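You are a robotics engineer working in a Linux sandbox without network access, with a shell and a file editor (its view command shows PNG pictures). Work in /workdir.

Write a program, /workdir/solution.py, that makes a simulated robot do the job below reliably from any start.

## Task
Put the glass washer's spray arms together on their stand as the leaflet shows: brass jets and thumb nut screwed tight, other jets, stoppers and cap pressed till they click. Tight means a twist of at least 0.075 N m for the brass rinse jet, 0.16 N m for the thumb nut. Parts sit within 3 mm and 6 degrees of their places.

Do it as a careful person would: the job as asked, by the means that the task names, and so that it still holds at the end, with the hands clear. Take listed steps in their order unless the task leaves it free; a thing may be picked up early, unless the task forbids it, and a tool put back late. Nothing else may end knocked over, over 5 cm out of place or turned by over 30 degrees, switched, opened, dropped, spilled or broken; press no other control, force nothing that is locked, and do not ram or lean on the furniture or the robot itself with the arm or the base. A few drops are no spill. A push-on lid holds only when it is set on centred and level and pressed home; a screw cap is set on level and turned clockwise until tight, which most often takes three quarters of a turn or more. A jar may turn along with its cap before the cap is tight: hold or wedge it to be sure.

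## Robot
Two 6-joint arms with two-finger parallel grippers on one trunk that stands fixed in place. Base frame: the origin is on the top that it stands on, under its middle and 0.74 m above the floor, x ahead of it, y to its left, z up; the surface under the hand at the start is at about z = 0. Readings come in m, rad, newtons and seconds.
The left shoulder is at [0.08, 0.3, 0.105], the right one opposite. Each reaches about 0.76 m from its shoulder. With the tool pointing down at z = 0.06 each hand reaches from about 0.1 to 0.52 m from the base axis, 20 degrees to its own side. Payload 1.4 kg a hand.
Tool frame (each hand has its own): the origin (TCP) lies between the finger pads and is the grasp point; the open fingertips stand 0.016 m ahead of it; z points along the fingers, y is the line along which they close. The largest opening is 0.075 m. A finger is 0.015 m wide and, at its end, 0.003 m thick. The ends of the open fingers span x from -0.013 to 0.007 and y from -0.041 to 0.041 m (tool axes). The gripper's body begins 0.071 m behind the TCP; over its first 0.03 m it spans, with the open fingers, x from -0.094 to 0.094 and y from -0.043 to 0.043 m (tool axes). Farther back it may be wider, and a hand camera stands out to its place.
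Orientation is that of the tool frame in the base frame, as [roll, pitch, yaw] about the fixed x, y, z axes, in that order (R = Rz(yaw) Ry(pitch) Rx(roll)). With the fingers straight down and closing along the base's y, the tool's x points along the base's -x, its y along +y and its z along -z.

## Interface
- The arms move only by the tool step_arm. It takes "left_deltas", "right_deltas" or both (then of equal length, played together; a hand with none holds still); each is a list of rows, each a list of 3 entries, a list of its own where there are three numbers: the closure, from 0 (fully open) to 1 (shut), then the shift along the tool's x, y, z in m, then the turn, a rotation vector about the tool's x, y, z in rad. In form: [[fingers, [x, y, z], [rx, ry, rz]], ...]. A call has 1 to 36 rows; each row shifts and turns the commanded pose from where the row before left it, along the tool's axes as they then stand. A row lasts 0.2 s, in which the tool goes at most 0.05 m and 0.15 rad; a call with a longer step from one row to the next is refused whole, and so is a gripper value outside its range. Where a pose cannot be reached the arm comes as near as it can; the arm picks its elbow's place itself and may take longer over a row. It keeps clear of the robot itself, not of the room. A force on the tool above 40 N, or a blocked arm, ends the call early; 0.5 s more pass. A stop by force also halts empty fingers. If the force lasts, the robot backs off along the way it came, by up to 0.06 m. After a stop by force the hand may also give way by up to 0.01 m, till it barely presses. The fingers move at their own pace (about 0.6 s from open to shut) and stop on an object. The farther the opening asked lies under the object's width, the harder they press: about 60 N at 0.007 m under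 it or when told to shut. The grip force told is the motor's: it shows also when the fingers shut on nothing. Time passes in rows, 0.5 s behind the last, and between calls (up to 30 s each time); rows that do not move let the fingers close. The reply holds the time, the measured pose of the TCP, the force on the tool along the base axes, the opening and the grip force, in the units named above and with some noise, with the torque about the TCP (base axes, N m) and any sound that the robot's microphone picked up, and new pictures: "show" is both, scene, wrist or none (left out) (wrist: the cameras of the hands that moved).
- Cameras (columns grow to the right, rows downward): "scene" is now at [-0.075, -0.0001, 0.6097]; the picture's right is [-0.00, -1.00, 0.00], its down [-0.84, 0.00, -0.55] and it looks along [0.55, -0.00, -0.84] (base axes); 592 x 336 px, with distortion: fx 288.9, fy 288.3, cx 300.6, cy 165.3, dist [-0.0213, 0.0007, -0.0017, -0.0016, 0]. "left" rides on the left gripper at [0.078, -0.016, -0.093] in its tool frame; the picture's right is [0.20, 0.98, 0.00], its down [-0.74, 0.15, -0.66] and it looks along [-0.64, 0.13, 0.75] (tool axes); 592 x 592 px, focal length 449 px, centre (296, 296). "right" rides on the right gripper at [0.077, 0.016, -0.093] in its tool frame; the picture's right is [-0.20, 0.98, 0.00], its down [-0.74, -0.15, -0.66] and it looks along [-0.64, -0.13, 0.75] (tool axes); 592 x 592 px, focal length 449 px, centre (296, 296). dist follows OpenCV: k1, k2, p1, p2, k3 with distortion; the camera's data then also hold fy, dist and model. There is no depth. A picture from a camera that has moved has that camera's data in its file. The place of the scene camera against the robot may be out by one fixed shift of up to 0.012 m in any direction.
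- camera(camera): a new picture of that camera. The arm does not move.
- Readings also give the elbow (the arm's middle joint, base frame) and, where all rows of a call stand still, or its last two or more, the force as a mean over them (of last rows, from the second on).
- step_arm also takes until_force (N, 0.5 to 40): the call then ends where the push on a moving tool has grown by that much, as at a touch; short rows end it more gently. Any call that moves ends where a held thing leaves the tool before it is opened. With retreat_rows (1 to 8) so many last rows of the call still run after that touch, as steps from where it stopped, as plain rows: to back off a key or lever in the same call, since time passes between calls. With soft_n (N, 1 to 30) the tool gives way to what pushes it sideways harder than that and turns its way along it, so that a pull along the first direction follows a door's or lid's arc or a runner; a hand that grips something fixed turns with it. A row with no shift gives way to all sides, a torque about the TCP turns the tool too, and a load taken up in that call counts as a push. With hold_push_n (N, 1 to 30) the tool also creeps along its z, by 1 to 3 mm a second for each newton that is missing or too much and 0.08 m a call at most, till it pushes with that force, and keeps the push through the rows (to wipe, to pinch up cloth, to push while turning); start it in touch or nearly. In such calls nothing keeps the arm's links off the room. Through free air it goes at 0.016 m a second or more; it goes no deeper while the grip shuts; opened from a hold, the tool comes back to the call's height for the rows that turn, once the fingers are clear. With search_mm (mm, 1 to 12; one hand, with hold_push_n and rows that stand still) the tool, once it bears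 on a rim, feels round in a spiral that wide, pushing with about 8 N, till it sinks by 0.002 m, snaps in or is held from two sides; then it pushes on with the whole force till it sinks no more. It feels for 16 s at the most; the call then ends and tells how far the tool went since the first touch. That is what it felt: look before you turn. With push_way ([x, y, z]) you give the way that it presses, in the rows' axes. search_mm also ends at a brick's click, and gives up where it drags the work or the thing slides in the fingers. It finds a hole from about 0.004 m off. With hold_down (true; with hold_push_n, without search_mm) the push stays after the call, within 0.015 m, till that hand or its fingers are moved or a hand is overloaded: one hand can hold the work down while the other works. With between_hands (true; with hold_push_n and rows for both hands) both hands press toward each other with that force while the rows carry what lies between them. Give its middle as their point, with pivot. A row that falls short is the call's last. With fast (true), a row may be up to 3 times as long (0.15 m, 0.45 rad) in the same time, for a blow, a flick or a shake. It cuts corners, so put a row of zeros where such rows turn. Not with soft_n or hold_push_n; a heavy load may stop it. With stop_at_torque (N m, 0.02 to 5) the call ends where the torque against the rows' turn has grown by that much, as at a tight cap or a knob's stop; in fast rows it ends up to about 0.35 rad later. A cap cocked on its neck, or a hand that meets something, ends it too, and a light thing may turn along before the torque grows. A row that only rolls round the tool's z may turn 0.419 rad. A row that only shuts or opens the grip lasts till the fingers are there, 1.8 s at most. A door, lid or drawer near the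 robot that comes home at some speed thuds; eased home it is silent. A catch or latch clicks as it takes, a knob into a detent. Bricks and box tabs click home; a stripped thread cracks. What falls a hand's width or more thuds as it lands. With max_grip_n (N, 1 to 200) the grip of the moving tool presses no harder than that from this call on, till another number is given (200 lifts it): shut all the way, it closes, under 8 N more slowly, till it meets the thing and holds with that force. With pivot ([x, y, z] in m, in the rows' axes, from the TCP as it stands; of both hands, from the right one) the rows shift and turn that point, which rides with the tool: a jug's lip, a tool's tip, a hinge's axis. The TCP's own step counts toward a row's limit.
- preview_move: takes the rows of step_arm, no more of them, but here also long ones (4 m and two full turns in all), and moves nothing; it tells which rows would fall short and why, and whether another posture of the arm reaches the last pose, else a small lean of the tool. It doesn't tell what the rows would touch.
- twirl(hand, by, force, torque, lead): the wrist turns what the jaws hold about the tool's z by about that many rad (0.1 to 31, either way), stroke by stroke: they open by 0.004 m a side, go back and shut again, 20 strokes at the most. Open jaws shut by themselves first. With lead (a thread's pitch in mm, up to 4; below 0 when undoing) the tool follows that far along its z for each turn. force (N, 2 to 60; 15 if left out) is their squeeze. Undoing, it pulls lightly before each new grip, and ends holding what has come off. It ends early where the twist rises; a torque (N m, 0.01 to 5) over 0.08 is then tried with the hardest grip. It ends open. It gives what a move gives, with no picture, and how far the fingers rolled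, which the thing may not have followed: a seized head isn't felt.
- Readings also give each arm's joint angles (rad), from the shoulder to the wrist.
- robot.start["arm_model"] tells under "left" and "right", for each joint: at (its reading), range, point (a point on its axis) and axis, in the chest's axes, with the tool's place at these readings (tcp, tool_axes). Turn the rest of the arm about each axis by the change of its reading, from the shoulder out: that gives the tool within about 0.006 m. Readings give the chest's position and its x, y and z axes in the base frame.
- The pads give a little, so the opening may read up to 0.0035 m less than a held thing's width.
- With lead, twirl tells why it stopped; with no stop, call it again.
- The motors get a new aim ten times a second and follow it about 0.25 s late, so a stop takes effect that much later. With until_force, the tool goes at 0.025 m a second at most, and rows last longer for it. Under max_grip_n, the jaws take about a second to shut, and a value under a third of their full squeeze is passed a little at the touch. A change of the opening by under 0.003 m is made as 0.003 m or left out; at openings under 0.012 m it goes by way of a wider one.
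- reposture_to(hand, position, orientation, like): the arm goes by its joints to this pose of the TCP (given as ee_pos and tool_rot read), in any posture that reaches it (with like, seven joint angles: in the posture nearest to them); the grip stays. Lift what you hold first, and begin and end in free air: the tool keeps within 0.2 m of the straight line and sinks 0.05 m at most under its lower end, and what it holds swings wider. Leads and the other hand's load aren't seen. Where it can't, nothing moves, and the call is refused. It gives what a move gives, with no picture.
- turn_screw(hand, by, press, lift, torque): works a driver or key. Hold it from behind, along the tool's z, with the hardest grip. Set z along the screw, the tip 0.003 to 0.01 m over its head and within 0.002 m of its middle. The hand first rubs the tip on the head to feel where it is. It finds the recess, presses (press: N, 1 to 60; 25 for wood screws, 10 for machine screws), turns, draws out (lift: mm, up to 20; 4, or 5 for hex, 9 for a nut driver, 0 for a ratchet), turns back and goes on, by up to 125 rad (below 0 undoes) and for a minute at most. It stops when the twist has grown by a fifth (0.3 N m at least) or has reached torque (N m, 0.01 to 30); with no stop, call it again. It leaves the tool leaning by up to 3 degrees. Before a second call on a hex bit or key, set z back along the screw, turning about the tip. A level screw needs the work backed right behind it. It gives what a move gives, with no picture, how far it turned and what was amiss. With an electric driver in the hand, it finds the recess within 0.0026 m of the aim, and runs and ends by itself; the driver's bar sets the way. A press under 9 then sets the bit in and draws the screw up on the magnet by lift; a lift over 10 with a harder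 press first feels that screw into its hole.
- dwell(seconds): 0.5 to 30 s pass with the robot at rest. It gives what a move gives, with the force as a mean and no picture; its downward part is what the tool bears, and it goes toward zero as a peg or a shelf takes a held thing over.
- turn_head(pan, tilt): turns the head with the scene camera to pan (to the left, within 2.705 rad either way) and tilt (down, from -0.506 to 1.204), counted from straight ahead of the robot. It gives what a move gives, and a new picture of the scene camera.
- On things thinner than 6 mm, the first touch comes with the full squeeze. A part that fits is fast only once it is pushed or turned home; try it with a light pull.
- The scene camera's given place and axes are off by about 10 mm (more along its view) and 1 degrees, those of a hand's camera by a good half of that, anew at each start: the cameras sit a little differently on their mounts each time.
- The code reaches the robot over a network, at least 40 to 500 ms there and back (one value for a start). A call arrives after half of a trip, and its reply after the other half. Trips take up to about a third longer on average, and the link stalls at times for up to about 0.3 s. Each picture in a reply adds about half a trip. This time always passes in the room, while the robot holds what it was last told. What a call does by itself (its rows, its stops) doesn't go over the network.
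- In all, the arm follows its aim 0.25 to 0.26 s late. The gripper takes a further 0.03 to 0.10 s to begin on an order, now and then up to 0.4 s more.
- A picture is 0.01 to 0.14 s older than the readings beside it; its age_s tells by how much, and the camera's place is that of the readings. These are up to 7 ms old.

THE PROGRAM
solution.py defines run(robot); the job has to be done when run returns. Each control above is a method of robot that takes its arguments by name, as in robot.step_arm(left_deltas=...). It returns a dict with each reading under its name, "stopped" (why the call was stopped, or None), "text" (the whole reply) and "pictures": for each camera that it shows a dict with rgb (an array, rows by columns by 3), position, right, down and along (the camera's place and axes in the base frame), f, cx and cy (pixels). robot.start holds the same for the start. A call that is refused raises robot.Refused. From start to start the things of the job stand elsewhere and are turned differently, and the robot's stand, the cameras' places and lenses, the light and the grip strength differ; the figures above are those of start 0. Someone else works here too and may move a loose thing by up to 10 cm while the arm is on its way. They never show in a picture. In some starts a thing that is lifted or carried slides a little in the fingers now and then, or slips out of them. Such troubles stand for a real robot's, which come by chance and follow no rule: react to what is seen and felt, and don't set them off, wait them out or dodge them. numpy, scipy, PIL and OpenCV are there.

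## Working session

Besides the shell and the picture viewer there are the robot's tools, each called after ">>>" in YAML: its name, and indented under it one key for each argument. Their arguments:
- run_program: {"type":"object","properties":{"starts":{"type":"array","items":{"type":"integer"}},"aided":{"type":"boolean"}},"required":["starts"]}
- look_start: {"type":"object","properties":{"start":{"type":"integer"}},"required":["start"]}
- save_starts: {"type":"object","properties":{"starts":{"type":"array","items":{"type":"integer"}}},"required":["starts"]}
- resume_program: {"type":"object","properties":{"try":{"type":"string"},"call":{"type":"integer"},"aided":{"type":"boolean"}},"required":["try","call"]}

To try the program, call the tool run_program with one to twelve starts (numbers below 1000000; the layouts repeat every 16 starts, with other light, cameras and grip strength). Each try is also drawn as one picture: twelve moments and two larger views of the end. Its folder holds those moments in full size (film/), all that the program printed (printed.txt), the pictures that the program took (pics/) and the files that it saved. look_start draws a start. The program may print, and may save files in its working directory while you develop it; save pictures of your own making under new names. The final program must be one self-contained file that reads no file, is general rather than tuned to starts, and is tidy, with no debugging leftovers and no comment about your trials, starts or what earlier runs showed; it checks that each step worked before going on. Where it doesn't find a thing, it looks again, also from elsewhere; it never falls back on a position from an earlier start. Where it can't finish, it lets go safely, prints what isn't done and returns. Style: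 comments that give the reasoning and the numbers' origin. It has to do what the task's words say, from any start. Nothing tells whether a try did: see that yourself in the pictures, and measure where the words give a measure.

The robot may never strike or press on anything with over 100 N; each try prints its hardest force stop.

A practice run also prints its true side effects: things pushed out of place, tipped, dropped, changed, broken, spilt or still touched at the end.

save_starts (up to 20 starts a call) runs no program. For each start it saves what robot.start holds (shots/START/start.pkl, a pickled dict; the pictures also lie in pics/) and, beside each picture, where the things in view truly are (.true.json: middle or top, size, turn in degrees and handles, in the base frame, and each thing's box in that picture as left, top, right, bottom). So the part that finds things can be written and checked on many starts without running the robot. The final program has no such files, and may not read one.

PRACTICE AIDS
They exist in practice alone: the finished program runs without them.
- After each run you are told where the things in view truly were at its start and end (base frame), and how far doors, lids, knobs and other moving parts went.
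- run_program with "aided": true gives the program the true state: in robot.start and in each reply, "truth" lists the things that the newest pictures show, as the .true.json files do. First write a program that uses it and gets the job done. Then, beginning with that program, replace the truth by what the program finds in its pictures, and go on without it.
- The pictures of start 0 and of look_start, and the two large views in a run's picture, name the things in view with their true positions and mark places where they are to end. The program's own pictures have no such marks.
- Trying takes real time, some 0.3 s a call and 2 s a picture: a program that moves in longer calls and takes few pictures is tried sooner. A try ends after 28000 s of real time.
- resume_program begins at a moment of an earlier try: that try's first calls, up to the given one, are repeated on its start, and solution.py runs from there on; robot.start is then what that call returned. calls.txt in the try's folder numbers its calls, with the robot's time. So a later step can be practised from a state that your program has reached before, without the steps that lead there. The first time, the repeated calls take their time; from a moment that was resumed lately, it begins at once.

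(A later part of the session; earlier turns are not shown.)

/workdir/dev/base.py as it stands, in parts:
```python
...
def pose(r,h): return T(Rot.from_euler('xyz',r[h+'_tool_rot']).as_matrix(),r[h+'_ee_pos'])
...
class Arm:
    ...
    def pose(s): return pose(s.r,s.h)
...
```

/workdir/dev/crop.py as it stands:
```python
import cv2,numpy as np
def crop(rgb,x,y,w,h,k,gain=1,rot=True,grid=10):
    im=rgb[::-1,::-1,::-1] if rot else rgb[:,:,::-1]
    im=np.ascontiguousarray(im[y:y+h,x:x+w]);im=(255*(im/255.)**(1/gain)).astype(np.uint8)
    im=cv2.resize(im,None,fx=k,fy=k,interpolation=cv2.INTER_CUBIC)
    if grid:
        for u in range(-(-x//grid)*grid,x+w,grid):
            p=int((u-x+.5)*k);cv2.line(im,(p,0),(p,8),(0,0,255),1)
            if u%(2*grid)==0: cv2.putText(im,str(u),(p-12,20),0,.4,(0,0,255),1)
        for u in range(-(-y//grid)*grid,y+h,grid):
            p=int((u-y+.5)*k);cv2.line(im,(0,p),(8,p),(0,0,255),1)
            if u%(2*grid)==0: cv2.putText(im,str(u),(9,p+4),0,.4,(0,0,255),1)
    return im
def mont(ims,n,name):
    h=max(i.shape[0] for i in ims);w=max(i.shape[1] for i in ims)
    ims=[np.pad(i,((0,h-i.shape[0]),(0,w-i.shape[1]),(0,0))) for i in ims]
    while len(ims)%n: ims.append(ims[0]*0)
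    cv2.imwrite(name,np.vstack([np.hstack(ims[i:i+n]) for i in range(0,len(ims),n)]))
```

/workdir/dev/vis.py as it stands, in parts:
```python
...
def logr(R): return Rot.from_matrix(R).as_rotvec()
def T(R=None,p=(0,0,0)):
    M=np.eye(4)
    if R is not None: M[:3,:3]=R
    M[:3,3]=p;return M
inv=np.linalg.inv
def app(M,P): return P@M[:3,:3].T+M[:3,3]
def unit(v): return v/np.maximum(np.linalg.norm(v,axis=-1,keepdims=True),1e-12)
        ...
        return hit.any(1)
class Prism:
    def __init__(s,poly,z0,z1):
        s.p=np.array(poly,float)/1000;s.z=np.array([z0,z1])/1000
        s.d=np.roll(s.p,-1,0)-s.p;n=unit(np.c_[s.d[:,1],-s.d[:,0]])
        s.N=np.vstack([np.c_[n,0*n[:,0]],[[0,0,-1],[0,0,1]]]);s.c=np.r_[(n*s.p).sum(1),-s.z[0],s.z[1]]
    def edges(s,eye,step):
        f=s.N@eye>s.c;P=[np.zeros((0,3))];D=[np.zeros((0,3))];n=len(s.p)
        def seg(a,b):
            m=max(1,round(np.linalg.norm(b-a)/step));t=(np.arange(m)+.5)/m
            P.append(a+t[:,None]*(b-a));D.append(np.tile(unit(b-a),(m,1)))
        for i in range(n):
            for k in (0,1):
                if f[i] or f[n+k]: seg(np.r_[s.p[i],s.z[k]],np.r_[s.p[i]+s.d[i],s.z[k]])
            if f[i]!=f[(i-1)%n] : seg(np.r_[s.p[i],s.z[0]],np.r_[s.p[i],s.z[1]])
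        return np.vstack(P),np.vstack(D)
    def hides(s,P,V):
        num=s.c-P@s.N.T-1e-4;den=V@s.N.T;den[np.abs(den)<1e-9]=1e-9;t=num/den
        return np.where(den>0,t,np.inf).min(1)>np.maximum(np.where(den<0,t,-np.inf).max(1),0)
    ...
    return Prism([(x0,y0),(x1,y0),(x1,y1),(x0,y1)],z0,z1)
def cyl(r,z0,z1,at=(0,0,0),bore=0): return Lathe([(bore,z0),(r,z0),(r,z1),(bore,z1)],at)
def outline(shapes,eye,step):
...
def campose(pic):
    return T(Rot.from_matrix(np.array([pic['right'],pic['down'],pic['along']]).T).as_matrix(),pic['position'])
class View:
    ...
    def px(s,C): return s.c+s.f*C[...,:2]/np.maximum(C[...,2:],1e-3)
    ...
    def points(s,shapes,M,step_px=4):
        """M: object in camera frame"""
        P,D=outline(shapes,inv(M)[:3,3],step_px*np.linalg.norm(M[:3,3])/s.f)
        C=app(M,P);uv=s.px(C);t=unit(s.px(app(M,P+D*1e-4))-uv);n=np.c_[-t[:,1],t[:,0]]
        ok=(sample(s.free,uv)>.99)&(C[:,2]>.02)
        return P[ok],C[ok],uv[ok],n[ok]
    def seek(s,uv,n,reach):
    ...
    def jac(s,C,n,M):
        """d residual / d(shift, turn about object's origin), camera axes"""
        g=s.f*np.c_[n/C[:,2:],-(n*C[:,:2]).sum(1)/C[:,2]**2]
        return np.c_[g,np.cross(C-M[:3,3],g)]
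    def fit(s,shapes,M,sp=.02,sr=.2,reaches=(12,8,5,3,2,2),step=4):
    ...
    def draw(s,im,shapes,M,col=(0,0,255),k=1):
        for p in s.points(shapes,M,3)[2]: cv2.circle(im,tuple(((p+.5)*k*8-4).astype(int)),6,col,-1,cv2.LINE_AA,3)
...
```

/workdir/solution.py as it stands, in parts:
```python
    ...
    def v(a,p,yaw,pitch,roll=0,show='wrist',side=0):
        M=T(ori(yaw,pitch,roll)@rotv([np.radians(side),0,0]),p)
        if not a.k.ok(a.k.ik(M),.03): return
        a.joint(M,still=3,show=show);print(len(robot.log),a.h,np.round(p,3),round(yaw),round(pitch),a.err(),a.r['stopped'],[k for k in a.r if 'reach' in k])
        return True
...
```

View /workdir/tmp/m1.png

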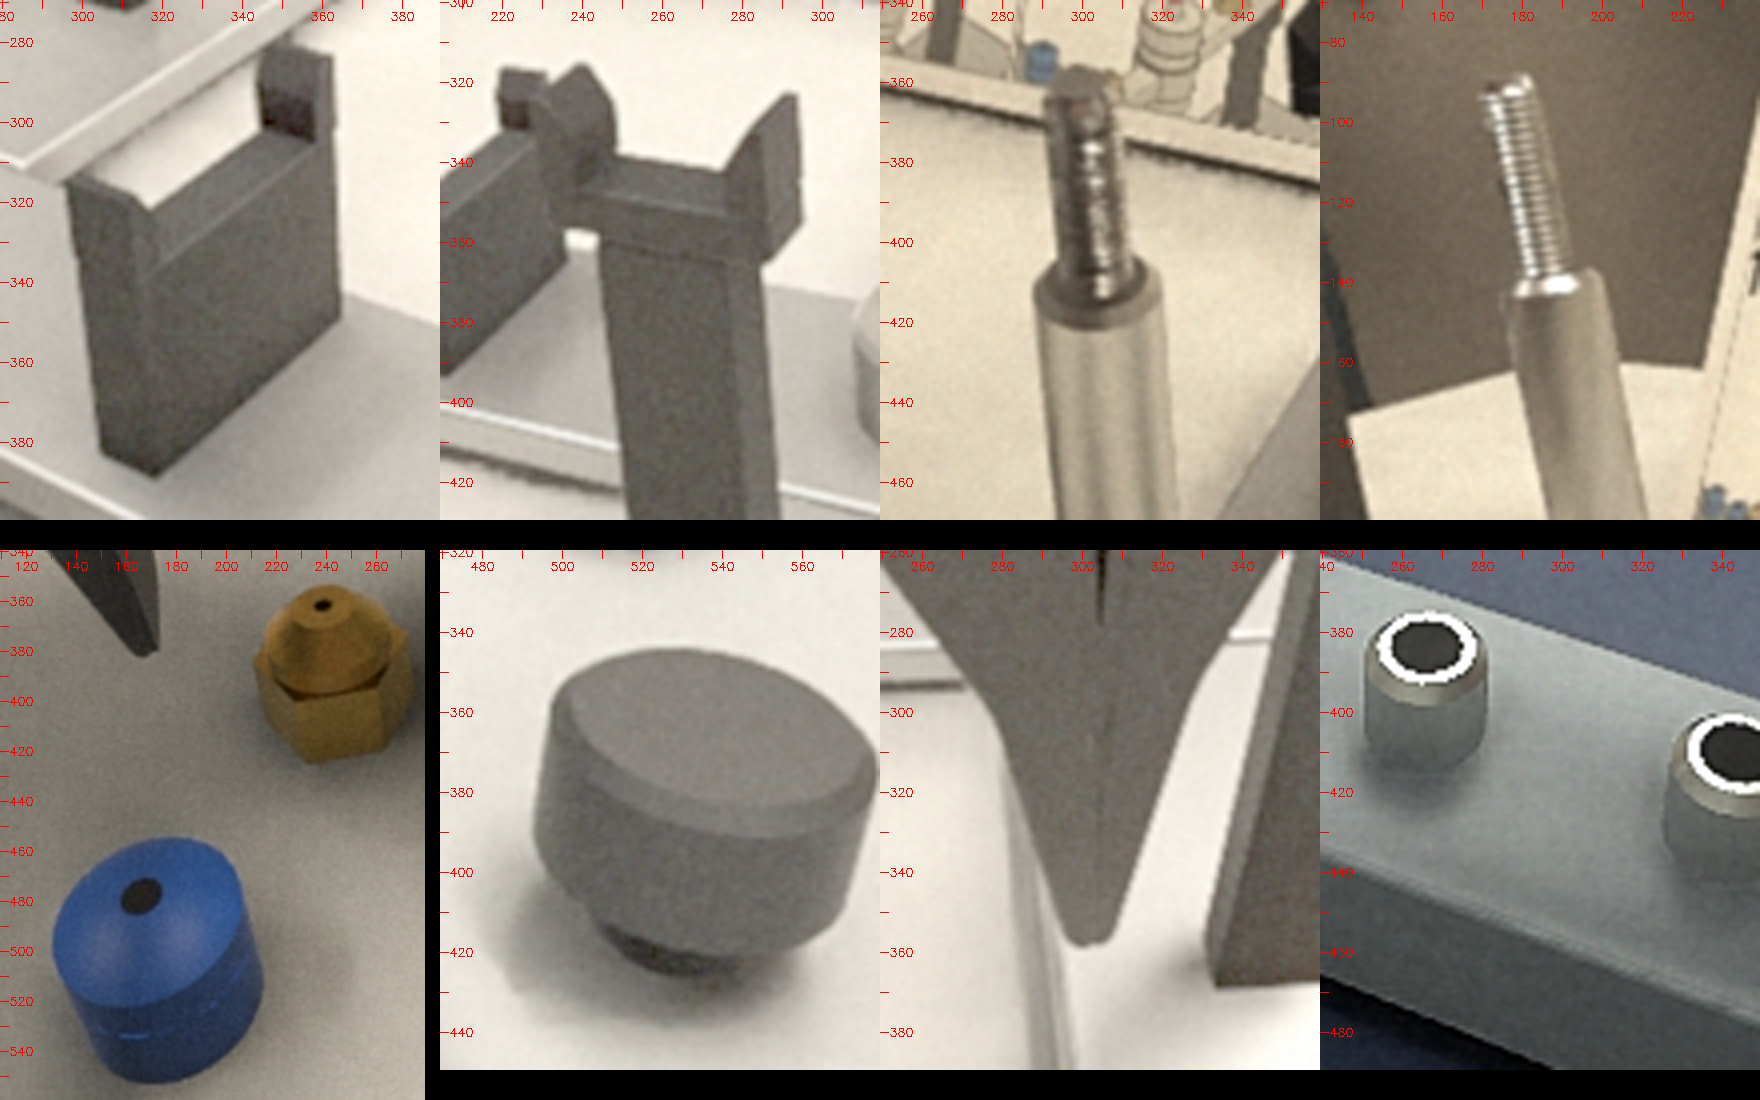

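>>> run_program:
  starts: [0]

```text
start 0: the program ran to its end; ended at 164 s after 58 calls; force stops 0; side effects: none; picture: runs/007_start0/film.png
truly, at the start (base frame, m): spray arm stand middle [0.325, -0.105, 0.074], turned -90.0 degrees; bearing ring middle [0.277, 0.379, 0.013], turned -76.0 degrees; bearing ring middle [0.333, 0.191, 0.013], turned 28.0 degrees; bearing ring middle [0.369, 0.134, 0.013], turned 164.0 degrees; spacer sleeve middle [0.447, 0.262, 0.019], turned -85.0 degrees; wash arm middle [0.325, 0.335, 0.032], turned 0.0 degrees; rinse arm middle [0.268, 0.22, 0.021], turned 103.0 degrees; drive jet middle [0.314, -0.539, 0.009], turned 84.0 degrees; wash jet middle [0.423, -0.502, 0.017], turned 110.0 degrees; wash jet middle [0.459, -0.37, 0.017], turned -27.0 degrees; wash jet middle [0.253, -0.375, 0.017], turned 70.0 degrees; wash jet middle [0.267, -0.321, 0.017], turned 116.0 degrees; drive jet middle [0.272, -0.451, 0.017], turned -96.0 degrees; end stopper middle [0.364, -0.47, 0.019], turned -178.0 degrees; end stopper middle [0.428, -0.424, 0.019], turned 156.0 degrees; brass rinse jet middle [0.269, -0.41, 0.017], turned -9.0 degrees
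truly, at the end (base frame, m): spray arm stand middle [0.325, -0.105, 0.074], turned -90.0 degrees; bearing ring middle [0.277, 0.379, 0.013], turned -76.0 degrees; bearing ring middle [0.333, 0.191, 0.013], turned 28.0 degrees; bearing ring middle [0.369, 0.134, 0.013], turned 164.0 degrees; spacer sleeve middle [0.447, 0.262, 0.019], turned -85.0 degrees; wash arm middle [0.325, 0.335, 0.032], turned 0.0 degrees; rinse arm middle [0.268, 0.22, 0.021], turned 103.0 degrees; drive jet middle [0.314, -0.539, 0.009], turned 84.0 degrees; wash jet middle [0.459, -0.37, 0.017], turned -27.0 degrees; wash jet middle [0.267, -0.321, 0.017], turned 116.0 degrees; brass rinse jet middle [0.303, -0.341, 0.017], turned -180.0 degrees; brass rinse jet middle [0.273, -0.523, 0.017], turned 174.0 degrees; spindle cap middle [0.387, -0.274, 0.016], turned 105.0 degrees; arm board middle [0.325, 0.255, 0.013], turned -90.0 degrees; leaflet middle [0.604, -0.09, 0.133], turned -88.0 degrees; red staff t-shirt middle [0.312, 0.543, 0.048], its own corners (two of the hem, then the upper outer ends) [[0.304, 0.637, 0.007], [0.332, 0.533, 0.006], [0.183, 0.624, 0.016], [0.372, 0.612, 0.005]], the middle of its top edge [0.28, 0.433, 0.009], 12% lying open
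-0.084  0.208] 55 29 [-0.2  -0.07 -2.26 -0.86  0.57 -0.67] None []
30 right [ 0.352 -0.104  0.179] -27 7 [-3.35  2.18  0.7   0.69 -0.21  0.94] None []
31 right [ 0.257 -0.145  0.182] 13 22 [-0.3   0.31  0.06  0.11  1.15 -0.63] None []
32 right [ 0.248 -0.085  0.215] 10 14 [ 1.78 -2.68 -2.   -0.4  -0.64 -0.15] None []
33 right [ 0.298 -0.115  0.191] 65 33 [-1.22 -0.37 -3.02 -0.91  0.87 -0.4 ] None []
34 right [ 0.313 -0.084  0.197] 42 17 [-0.03 -2.4  -0.95  0.51 -0.32  0.58] None []
35 right [ 0.262 -0.09   0.198] -23 32 [ 2.66  3.85 -2.08  0.28  0.43  0.3 ] None []
36 right [ 0.303 -0.054  0.177] 60 15 [-5.18 -4.4   0.34 -0.81  0.06 -0.53] None []
37 right [ 0.316 -0.144  0.191] 72 3 [ 2.66  5.62 -1.4   1.    0.31 -0.36] None []
38 right [ 0.36  -0.025  0.191] 76 28 [-4.52 -5.21 -0.49 -0.98  0.4  -0.23] None []
39 right [ 0.25  -0.127  0.203] 25 10 [ 3.45  2.07 -1.03  0.77  0.05  0.23] None []
40 right [ 0.309 -0.109  0.193] 2 34 [-2.52  1.91 -2.27 -0.69  0.95  1.11] None []
41 right [ 0.311 -0.09   0.218] -21 33 [-1.74 -0.96 -1.88  0.55  0.22  0.4 ] None []
42 right [ 0.329 -0.124  0.193] -13 17 [-1.9  -0.87 -1.35  0.02 -0.42 -0.42] None []
43 right [ 0.351 -0.124  0.184] -81 -1 [ 0.52  0.14 -4.35 -0.92  0.9   0.86] None []
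44 right [ 0.275 -0.11   0.182] 4 16 [-0.54 -0.09 -5.5   0.35  0.71 -0.81] None []
45 right [ 0.339 -0.102  0.181] 43 18 [-4.93 -4.25 -0.92 -0.63  0.53 -0.46] None []
46 right [ 0.218 -0.083  0.217] -3 17 [3.42 3.97 0.13 0.64 0.21 0.32] None []
47 right [ 0.374 -0.089  0.187] -21 34 [-7.23 -2.43 -1.78  0.11  1.24  0.62] None []
48 right [ 0.349 -0.072  0.187] 84 27 [ 0.3   1.38 -5.7  -0.97  0.96 -0.44] None []
49 right [ 0.34  -0.07   0.184] -3 30 [-1.25 -1.12  0.76  0.85  0.24  0.34] None []
50 right [ 0.338 -0.076  0.189] -12 24 [-2.15 -2.18  1.99 -0.15 -0.83  0.87] None []
51 right [ 0.329 -0.106  0.196] 8 14 [ 0.35  0.28 -3.11 -0.75  0.61 -0.36] None []
52 right [ 0.315 -0.125  0.197] 15 19 [-0.98  1.3  -0.15  0.49  0.97 -0.27] None []
53 right [ 0.337 -0.129  0.184] 40 15 [-6.01 -3.4  -0.39 -0.48  0.15 -0.39] None []
54 right [ 0.366 -0.086  0.216] -2 30 [-0.12 -2.    1.63  0.89  0.11  0.36] None []
55 right [ 0.282 -0.121  0.185] -9 23 [-1.55 -0.18 -0.43 -0.89  0.19  0.65] None []
56 right [ 0.318 -0.197  0.185] 95 33 [-2.88 -1.28 -2.68 -0.53 -0.04 -0.27] None []
57 right [ 0.314 -0.066  0.199] -37 19 [-0.64 -1.71  0.25  0.83  0.25  0.13] None []
58 right [ 0.341 -0.083  0.18 ] 49 10 [-4.29 -5.56  2.43 -0.26 -0.02 -0.61] None []
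```

```bash
cd /workdir; head -18 runs/007_start0/printed.txt | cut -c1-60; python3 -c "
import pickle,sys;sys.path.insert(0,'dev')
from crop import *
s,L=pickle.load(open('runs/007_start0/log.pkl','rb'))
ids=[i+1 for i,l in enumerate(L) if l[2]['pictures']][:11];print(ids,[(L[i-1][2]['left_width'],L[i-1][2]['right_width']) for i in ids])
g=lambda i:list(L[i-1][2]['pictures'].values())[0]['rgb']
mont([crop(g(i),0,0,592,420,1.5,2,grid=20) for i in (ids[6],ids[8],ids[10],ids[0])],2,'tmp/m1.png')
"
```

```text
1 left [0.3  0.25 0.13] 0 0 [ 0.4  -1.4   2.2  -0.49  0.57 -
2 left [0.2  0.13 0.06] -110 0 [ 0.2  -1.2   0.2   0.41  0.8
9 left [0.3  0.25 0.13] 0 0 [-3.    0.5  -1.9  -0.09 -0.11 -
10 right [ 0.3  -0.45  0.13] 0 0 [-1.2  -0.8  -2.8   0.32  0
11 right [ 0.17 -0.14  0.13] 90 0 [-0.2   3.3   0.2  -0.11  
12 right [ 0.12 -0.1   0.07] 90 0 [0.3  0.8  3.2  0.51 0.38 
18 right [ 0.17 -0.14  0.2 ] 60 20 [ 1.1   1.6  -4.1  -0.59 
19 right [ 0.346 -0.088  0.181] 33 33 [-4.55 -2.46 -6.49 -0.
20 right [ 0.346 -0.116  0.176] 8 17 [-1.92  1.26 -0.14  0.5
21 right [ 0.303 -0.109  0.199] 130 -3 [ 5.83  0.9  -1.29  0
22 right [ 0.33  -0.132  0.188] 83 28 [ 0.89  0.7  -1.98 -0.
23 right [ 0.33  -0.095  0.204] 1 24 [-0.65 -2.03 -0.12  0.5
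24 right [ 0.353 -0.131  0.184] -8 17 [ 1.02 -1.09 -2.13 -0.
25 right [ 0.328 -0.104  0.213] 19 18 [-0.72 -1.47  1.61  0.
26 right [ 0.314 -0.076  0.182] 95 16 [ 3.34 -3.22 -2.91 -1.
27 right [ 0.327 -0.17   0.203] 55 27 [ 0.11 -0.89 -0.36 -1.
28 right [ 0.279 -0.113  0.181] -1 14 [-0.69 -1.39 -0.24  0.
29 right [ 0.307 -0.084  0.208] 55 29 [-0.2  -0.07 -2.26 -0.
[3, 4, 5, 6, 7, 8, 13, 14, 15, 16, 17] [(0.0749, 0.0749), (0.0528, 0.0749), (0.03, 0.0749), (0.011, 0.0749), (0.0, 0.0749), (0.0749, 0.0749), (0.0749, 0.0749), (0.0749, 0.0528), (0.0749, 0.03), (0.0749, 0.011), (0.0749, 0.0)]
```

View /workdir/tmp/m1.png

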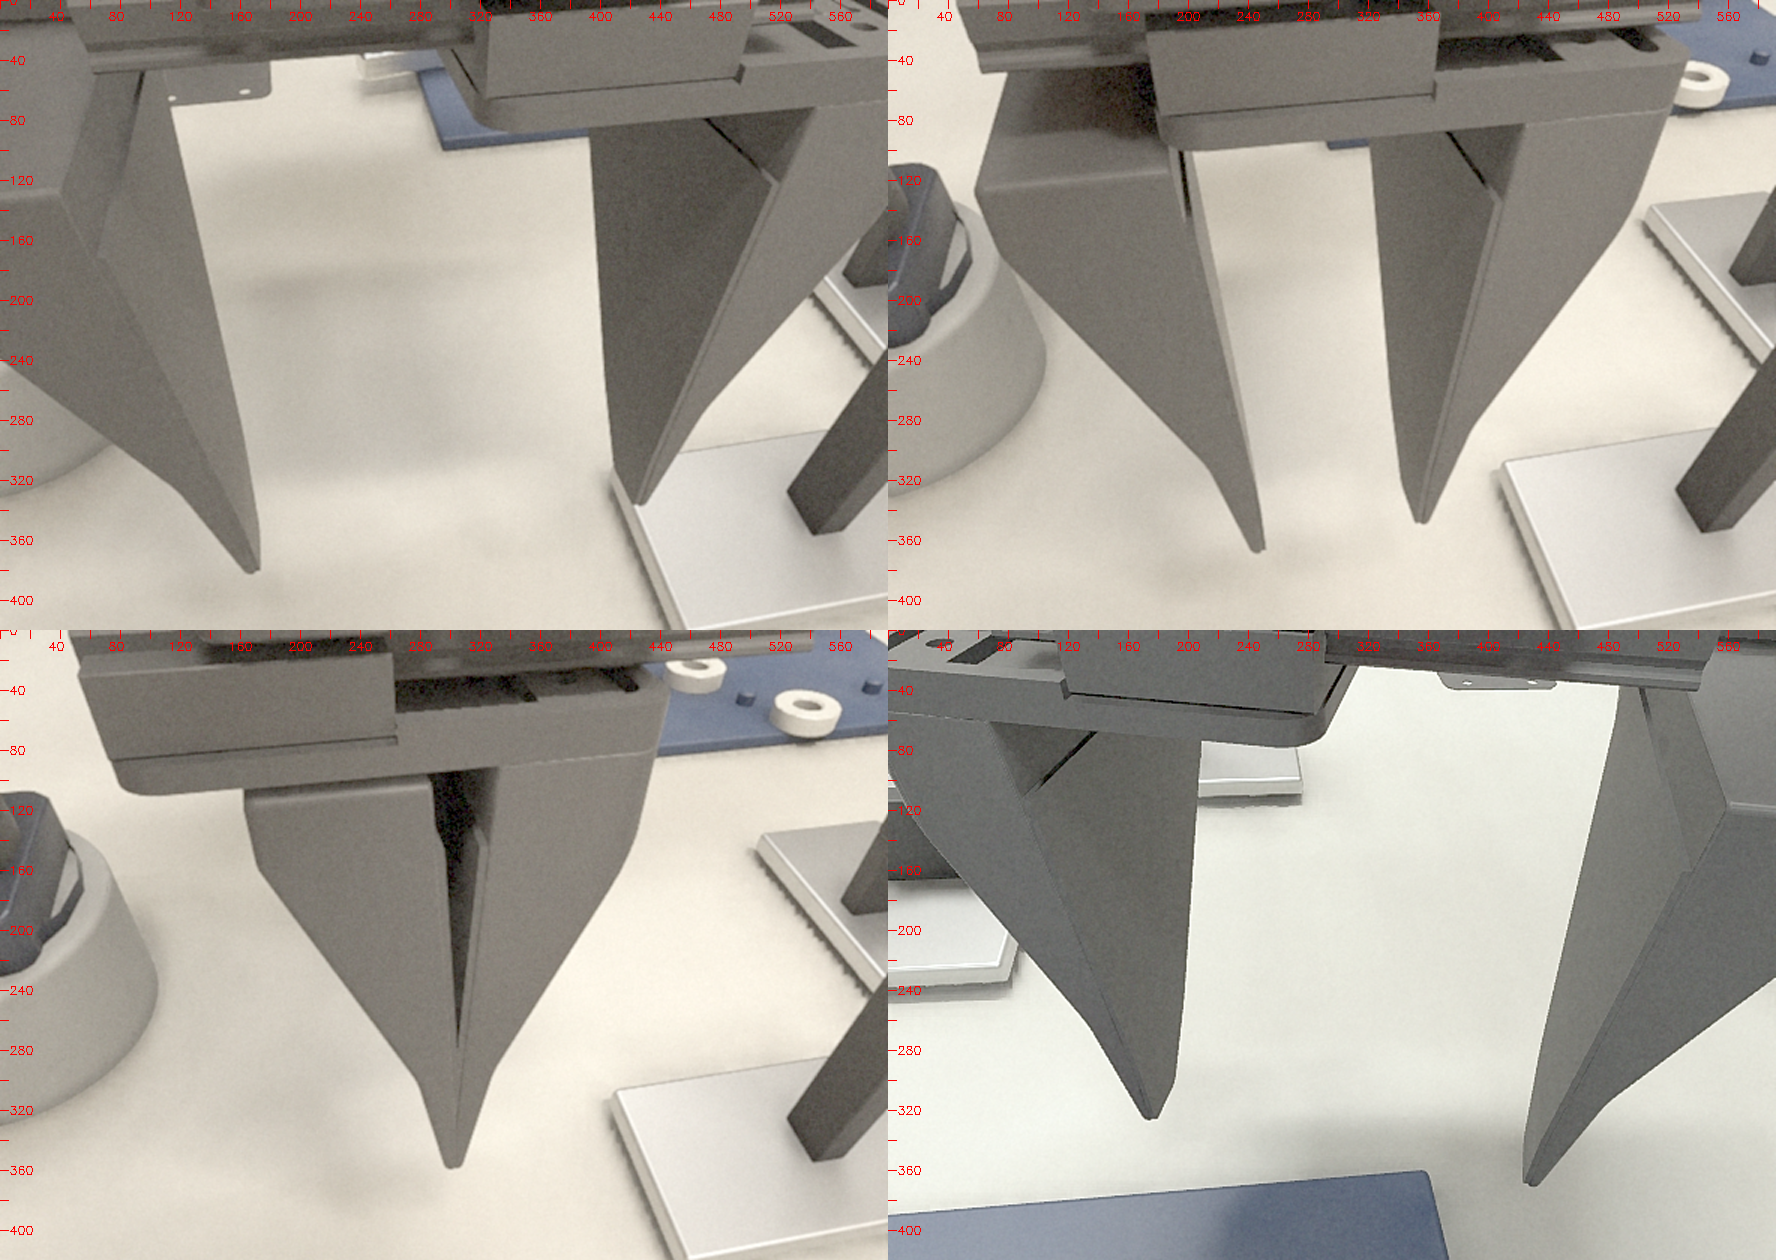

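```bash
cd /workdir; cat > dev/a2.py <<'E'
import pickle,sys;sys.path.insert(0,'dev')
from vis import *
from crop import *
from base import pose
from scipy.optimize import least_squares
np.set_printoptions(suppress=True,linewidth=200,precision=2)
ims=[]
for i in range(16):
    s=pickle.load(open(f'shots/{i}/start.pkl','rb'))
    if i<8: ims.append(crop(s['pictures']['left']['rgb'],130,280,340,130,1.3,1.5,grid=20))
    o=[]
    for h in ('left','right'):
        X=inv(pose(s,h))@campose(s['pictures'][h]);o+=[X[:3,3]*1000,np.degrees(logr(X[:3,:3]))]
    if i<8: print(i,*o)
mont(ims,4,'tmp/m1.png')
s,L=pickle.load(open('runs/007_start0/log.pkl','rb'))
r=L[12][2];v=View(r['pictures']['right']);X=inv(pose(r,'right'))@v.pose
f=lambda x,y,ox=0,oy=0:591-(np.array([x-ox,y-oy])/1.5-.5)
W=[.0749,.03,0]
A={'Ltip':(-1,[f(252,574),f(1257,553,888),f(449,1168,0,630)]),'Lkink':(-1,[f(180,493),f(1210,468,888),f(419,1081,0,630)]),'Lsh':(-1,[None,f(1000,256,888),f(258,866,0,630)]),'Lin':(-1,[f(103,258),f(1188,216,888),f(441,845,0,630)]),'Ltop':(-1,[f(62,190),f(1170,170,888),f(430,783,0,630)]),
'Rtip':(1,[f(641,506),f(1422,523,888),f(456,1167,0,630)]),'Rkink':(1,[f(705,409),f(1471,429,888),f(491,1071,0,630)]),'Rsh':(1,[None,f(1624,236,888),f(629,858,0,630)]),'Rin':(1,[f(772,183),f(1496,201,888),f(480,838,0,630)]),'Rback':(1,[f(614,467),f(1404,490,888),None]),'Rbacktop':(1,[f(589,140),f(1370,139,888),None]),'Lback':(-1,[f(259,528),None,None])}
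for k,(sg,uv) in A.items():
    if sum(u is not None for u in uv)<2: continue
    for sg in (1,-1):
        r=least_squares(lambda p:np.concatenate([v.px(app(inv(X),p/1000+[0,sg*w/2,0]))-u for w,u in zip(W,uv) if u is not None]),[0.,0,0])
        if r.cost<200: print(k,sg,r.x,r.fun)
E
python3 dev/a2.py
```

```text
0 [ 78.09 -15.92 -94.01] [-34.38 -27.96  74.68] [ 77.58  15.95 -93.72] [-29.44 -36.25  96.8 ]
1 [ 77.63 -16.96 -93.84] [-34.31 -27.95  74.65] [ 77.35  16.43 -94.01] [-29.5  -36.21  96.81]
2 [ 78.15 -15.97 -93.71] [-34.37 -28.    74.7 ] [ 77.06  16.13 -93.89] [-29.48 -36.25  96.88]
3 [ 78.15 -16.31 -93.9 ] [-34.3  -28.    74.73] [ 77.18  15.58 -93.71] [-29.54 -36.24  96.8 ]
4 [ 77.72 -15.05 -93.75] [-34.27 -28.03  74.87] [ 77.4   15.77 -93.89] [-29.41 -36.29  96.9 ]
5 [ 77.   -15.32 -93.65] [-34.34 -28.06  74.65] [ 77.94  15.9  -93.85] [-29.52 -36.3   96.87]
6 [ 77.   -15.71 -93.72] [-34.31 -27.91  74.76] [ 77.75  15.93 -93.55] [-29.4  -36.27  96.85]
7 [ 77.69 -15.41 -93.8 ] [-34.36 -27.99  74.69] [ 77.88  15.64 -93.61] [-29.63 -36.32  96.79]
Ltip 1 [ 7.71  0.62 16.38] [ 0.57  0.29 -1.29  0.33  0.72 -0.64]
Lkink 1 [  8.08   5.79 -10.96] [ 0.88  1.37 -1.75  0.05  0.86 -1.49]
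Lsh 1 [ 11.14  22.35 -54.16] [ 0.14  1.22 -0.14 -1.26]
Lin 1 [  7.39   2.11 -52.6 ] [ 2.09  5.51 -4.8  -7.27  2.7   1.58]
Ltop 1 [  7.78   3.19 -59.8 ] [ 1.11 -0.28 -2.97  1.19  1.87 -0.93]
Rtip -1 [ 8.79 -0.91 14.63] [-0.31  0.81  0.96 -0.63 -0.65 -0.16]
Rkink -1 [  8.67  -6.52 -11.49] [-0.66  0.34  1.75  0.46 -1.1  -0.78]
Rsh -1 [  5.39 -24.3  -44.67] [ 0.83  6.92 -0.81 -6.77]
Rin -1 [  7.55  -3.38 -52.06] [-1.01  1.86  2.96  1.27 -1.94 -2.99]
Rback -1 [-5.1  -1.89 20.87] [-0.36 -2.15  0.35  2.11]
Rbacktop -1 [-52.47  -4.03 -31.25] [ 0.37  3.81 -0.36 -3.73]
```

View /workdir/tmp/m1.png

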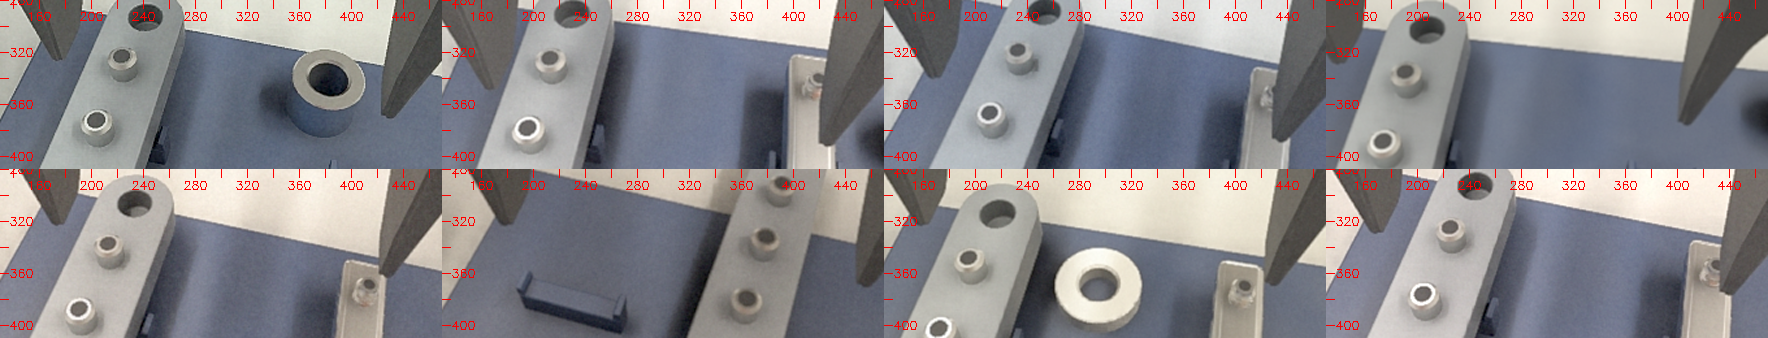

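```bash
cd /workdir; python3 - <<'E'
import re
s=open('dev/vis.py').read()
a=s.index('class Prism:');b=s.index('def cyl(')
s=s[:a]+'''class Convex:
    def __init__(s,V,plain=False):
        from scipy.spatial import ConvexHull
        V=np.array(V,float)/1000;h=ConvexHull(V);s.N=h.equations[:,:3];s.c=-h.equations[:,3];s.plain=plain
        E=[(*np.delete(t,k),i,j) for i,t in enumerate(h.simplices) for k,j in enumerate(h.neighbors[i]) if j>i and s.N[i]@s.N[j]<.9999]
        E=np.array(E);s.a=V[E[:,0]];s.d=V[E[:,1]]-s.a;s.Nf=s.N[E[:,2:]];s.cf=s.c[E[:,2:]]
        s.soft=plain|((s.Nf[:,0]*s.Nf[:,1]).sum(1)>.8)
        u=np.unique(h.equations.round(6),axis=0);s.N=u[:,:3];s.c=-u[:,3]
    def edges(s,eye,step):
        f=s.Nf@eye>s.cf;k=np.where(s.soft,f[:,0]^f[:,1],f[:,0]|f[:,1])
        a,d=s.a[k],s.d[k];m=np.maximum(1,np.round(np.linalg.norm(d,axis=1)/step)).astype(int)
        i=np.repeat(np.arange(len(m)),m);t=(np.arange(len(i))-(np.cumsum(m)-m)[i]+.5)/m[i]
        return a[i]+t[:,None]*d[i],unit(d)[i]
    def hides(s,P,V):
        num=s.c-P@s.N.T-1e-4;den=V@s.N.T;den[np.abs(den)<1e-9]=1e-9;t=num/den
        return np.where(den>0,t,np.inf).min(1)>np.maximum(np.where(den<0,t,-np.inf).max(1),0)
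def box(x0,x1,y0,y1,z0,z1,plain=False): return Convex([(x,y,z) for x in (x0,x1) for y in (y0,y1) for z in (z0,z1)],plain)
class Wire:
    def __init__(s,V): s.V=np.array(V,float)/1000
    def edges(s,eye,step):
        a=s.V[:-1];d=np.diff(s.V,axis=0);m=np.maximum(1,np.round(np.linalg.norm(d,axis=1)/step)).astype(int)
        i=np.repeat(np.arange(len(m)),m);t=(np.arange(len(i))-(np.cumsum(m)-m)[i]+.5)/m[i]
        return a[i]+t[:,None]*d[i],unit(d)[i]
    def hides(s,P,V): return np.zeros(len(P),bool)
'''+s[b:]
s+='''
def parfit(make,par,obs,reach=3,iters=3,fixed=(),prior=1.0,sp=.02,sr=.2,quiet=False):
    """obs: list of [view,M,extra]; make(par dict, extra)->shapes"""
    from scipy.spatial import cKDTree
    names=[k for k in par if k not in fixed];p0=dict(par)
    for it in range(iters):
        Hs=np.eye(len(names))/prior**2;bs=np.array([p0[k]-par[k] for k in names])/prior**2;sc=[]
        cache={}
        def mk(k,ex):
            if (k,ex) not in cache: cache[k,ex]=make(par if k is None else {**par,k:par[k]+.05},ex)
            return cache[k,ex]
        for o in obs:
            v,M,ex=o[:3];sh=mk(None,ex)
            if sp>0: M,H,q=v.fit(sh,M,sp,sr,reaches=(reach+1,reach));o[1]=M;sc.append(q)
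            P,C,uv,n=v.points(sh,M)
            if len(P)<10: continue
            d,w=v.seek(uv,n,reach);w=w/(1+(d/(reach/2))**2)**2;J=v.jac(C,n,M);K=[]
            for k in names:
                P2,_,u2,n2=v.points(mk(k,ex),M,2)
                dd,j=cKDTree(np.c_[u2,5*(n2[:,0]**2-n2[:,1]**2),10*n2[:,0]*n2[:,1],P2*500]).query(np.c_[uv,5*(n[:,0]**2-n[:,1]**2),10*n[:,0]*n[:,1],P*500])
                nn=unit(n2[j]*np.sign((n2[j]*n).sum(1))[:,None]+n)
                g=((u2[j]-uv)*nn).sum(1)/.05;w=w*((dd<3)&(np.abs(g)<2.5*v.f/1000/C[:,2]));K.append(g)
            K=np.array(K).T;Wj=J*w[:,None];A=Wj.T@K
            Hi=inv(J.T@Wj+np.diag([1/sp**2]*3+[1/sr**2]*3)) if sp>0 else np.zeros((6,6))
            Hs+=K.T@(K*w[:,None])-A.T@Hi@A;bs+=K.T@(w*d)-A.T@Hi@(Wj.T@d)
        x=np.linalg.solve(Hs,bs)
        par={**par,**{k:par[k]+dx for k,dx in zip(names,x)}}
        if not quiet and it==iters-1: print(np.round(np.mean(sc),3) if sc else '',', '.join(f'{k}={float(v):.2f}' for k,v in par.items()),'step',np.abs(x).max().round(2))
    return par
def show(obs,make,par,name,n=3,k=1,zoom=None):
    from crop import mont
    ims=[]
    for o in obs:
        v,M,ex=o[:3];im=cv2.resize(v.rgb[:,:,::-1],None,fx=k,fy=k,interpolation=cv2.INTER_CUBIC);v.draw(im,make(par,ex),M,k=k)
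        if zoom:
            c=(v.px(M[:3,3])*k).astype(int);z=zoom;im=np.pad(im,((z,z),(z,z),(0,0)))[max(c[1],0):c[1]+2*z,max(c[0],0):c[0]+2*z]
        ims.append(im[::-1,::-1])
    mont(ims,n,name)
'''
open('dev/vis.py','w').write(s)
E
cat > dev/a3.py <<'E'
import pickle,sys;sys.path.insert(0,'dev')
from vis import *
from base import pose
np.set_printoptions(suppress=True,linewidth=200,precision=2)
s,L=pickle.load(open('runs/007_start0/log.pkl','rb'))
par=dict(x=8,tz=16,t0=.2,t1=2.2,kz=-11,ky=6.2,sz=-48,sy=22,bx=0,cx=-9,cz=10,dx=-55,dz=-33,dy=2.5,cy=.3)
def make(p,ex):
    w,h=ex;o=[]
    for sg in (1,-1):
        f=lambda V:Wire([(x,sg*(y+w*500),z) for x,y,z in V])
        o.append(f([(p['x'],p['t0'],p['tz']),(p['x'],p['t1'],p['tz']),(p['x'],p['ky'],p['kz']),(p['x'],p['sy'],p['sz'])]))
        if w*500-sg*(16 if h=='right' else -16)>8: o.append(f([(p['x'],p['t0'],p['tz']),(p['bx'],p['t0'],p['tz']),(p['cx'],p['cy'],p['cz']),(p['dx'],p['dy'],p['dz'])]))
    return o
obs=[]
for i in (3,4,5,6,7,13,14,15,16,17):
    r=L[i-1][2];h=r['hand'];v=View(r['pictures'][h]);obs.append([v,inv(v.pose)@pose(r,h),(r[h+'_width'],h)])
for i in range(16):
    r=pickle.load(open(f'shots/{i}/start.pkl','rb'))
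    for h in ('left','right'):
        v=View(r['pictures'][h]);obs.append([v,inv(v.pose)@pose(r,h),(r[h+'_width'],h)])
nom=[o[1] for o in obs]
for o in obs:
    best=None
    for dx in (-.006,0,.006):
      for dy in (-.006,0,.006):
        r=o[0].fit(make(par,o[2]),T(None,(dx,dy,0))@o[1],.005,.005)
        if best is None or r[2]>best[2]: best=r
    o[1]=best[0]
for reach in (5,3,2): par=parfit(make,par,obs,reach,3,fixed=('x','tz'),prior=3,sp=.005,sr=.01)
E=[]
for o,N in zip(obs,nom):
    D=N@inv(o[1]);E.append(np.r_[D[:3,3]*1000,np.degrees(logr(D[:3,:3])),o[0].fit(make(par,o[2]),o[1],reaches=(2,))[2]])
E=np.array(E);print(E[:18]);print(E[10:].mean(0),E[10:].std(0))
for o in obs: o[0].rgb=(255*(o[0].rgb/255)**.6).astype(np.uint8)
show([obs[i] for i in (0,2,5,7,16,17)],make,par,'tmp/m1.png')
E
python3 dev/a3.py
```

```text
0.871 x=8.00, tz=16.00, t0=-0.34, t1=2.38, kz=-10.83, ky=7.03, sz=-48.09, sy=22.36, bx=-2.82, cx=-12.57, cz=5.76, dx=-51.70, dz=-36.08, dy=2.26, cy=-0.32 step 2.95
0.896 x=8.00, tz=16.00, t0=-0.12, t1=2.62, kz=-11.07, ky=7.31, sz=-48.85, sy=22.86, bx=-2.86, cx=-15.31, cz=2.64, dx=-51.47, dz=-36.25, dy=2.43, cy=-0.02 step 0.44
0.896 x=8.00, tz=16.00, t0=-0.02, t1=2.70, kz=-11.15, ky=7.42, sz=-49.25, sy=23.13, bx=-2.91, cx=-15.51, cz=2.40, dx=-51.42, dz=-36.29, dy=2.52, cy=0.07 step 0.12
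[[  3.05  -1.59  -5.47   0.39  -0.23   0.02   0.97]
 [  3.01  -1.57  -5.12   0.42  -0.23   0.05   0.97]
 [  2.45  -1.55  -4.42   0.46  -0.01  -0.04   0.98]
 [  2.39  -1.27  -2.33   0.74   0.02  -0.04   0.97]
 [ -1.13  -7.01 -30.27   0.8   -0.11  -0.02   0.49]
 [  0.35   0.49  -2.5    0.16   0.08  -0.18   0.96]
 [  0.47   0.31  -2.13   0.12   0.1   -0.16   0.95]
 [  0.76   0.48  -1.78   0.23  -0.07  -0.08   0.96]
 [  0.82   0.76  -0.08   0.47  -0.08  -0.13   0.96]
 [  1.93   1.14 -18.2    0.48  -0.38   0.08   0.63]
 [  2.34  -1.49  -4.93   0.37  -0.34   0.02   0.93]
 [  0.89   0.19  -2.77  -0.02  -0.13  -0.04   0.9 ]
 [  2.72   2.35  -3.61  -0.63  -0.75   0.62   0.89]
 [ -2.11   3.39  -2.21   0.64  -0.19  -0.17   0.92]
 [  0.86   2.33   1.25   0.44   0.25  -0.21   0.89]
 [ -5.09  -0.49   0.79   0.14  -0.61   0.2    0.97]
 [ -5.09  -1.19   3.     0.49  -0.51   0.04   0.91]
 [ -2.91  -1.58   5.48   0.01   0.38  -0.57   0.93]]
[-0.65 -0.65 -0.97  0.39 -0.15 -0.04  0.9 ] [3.81 2.85 5.64 0.56 0.61 0.43 0.08]
```

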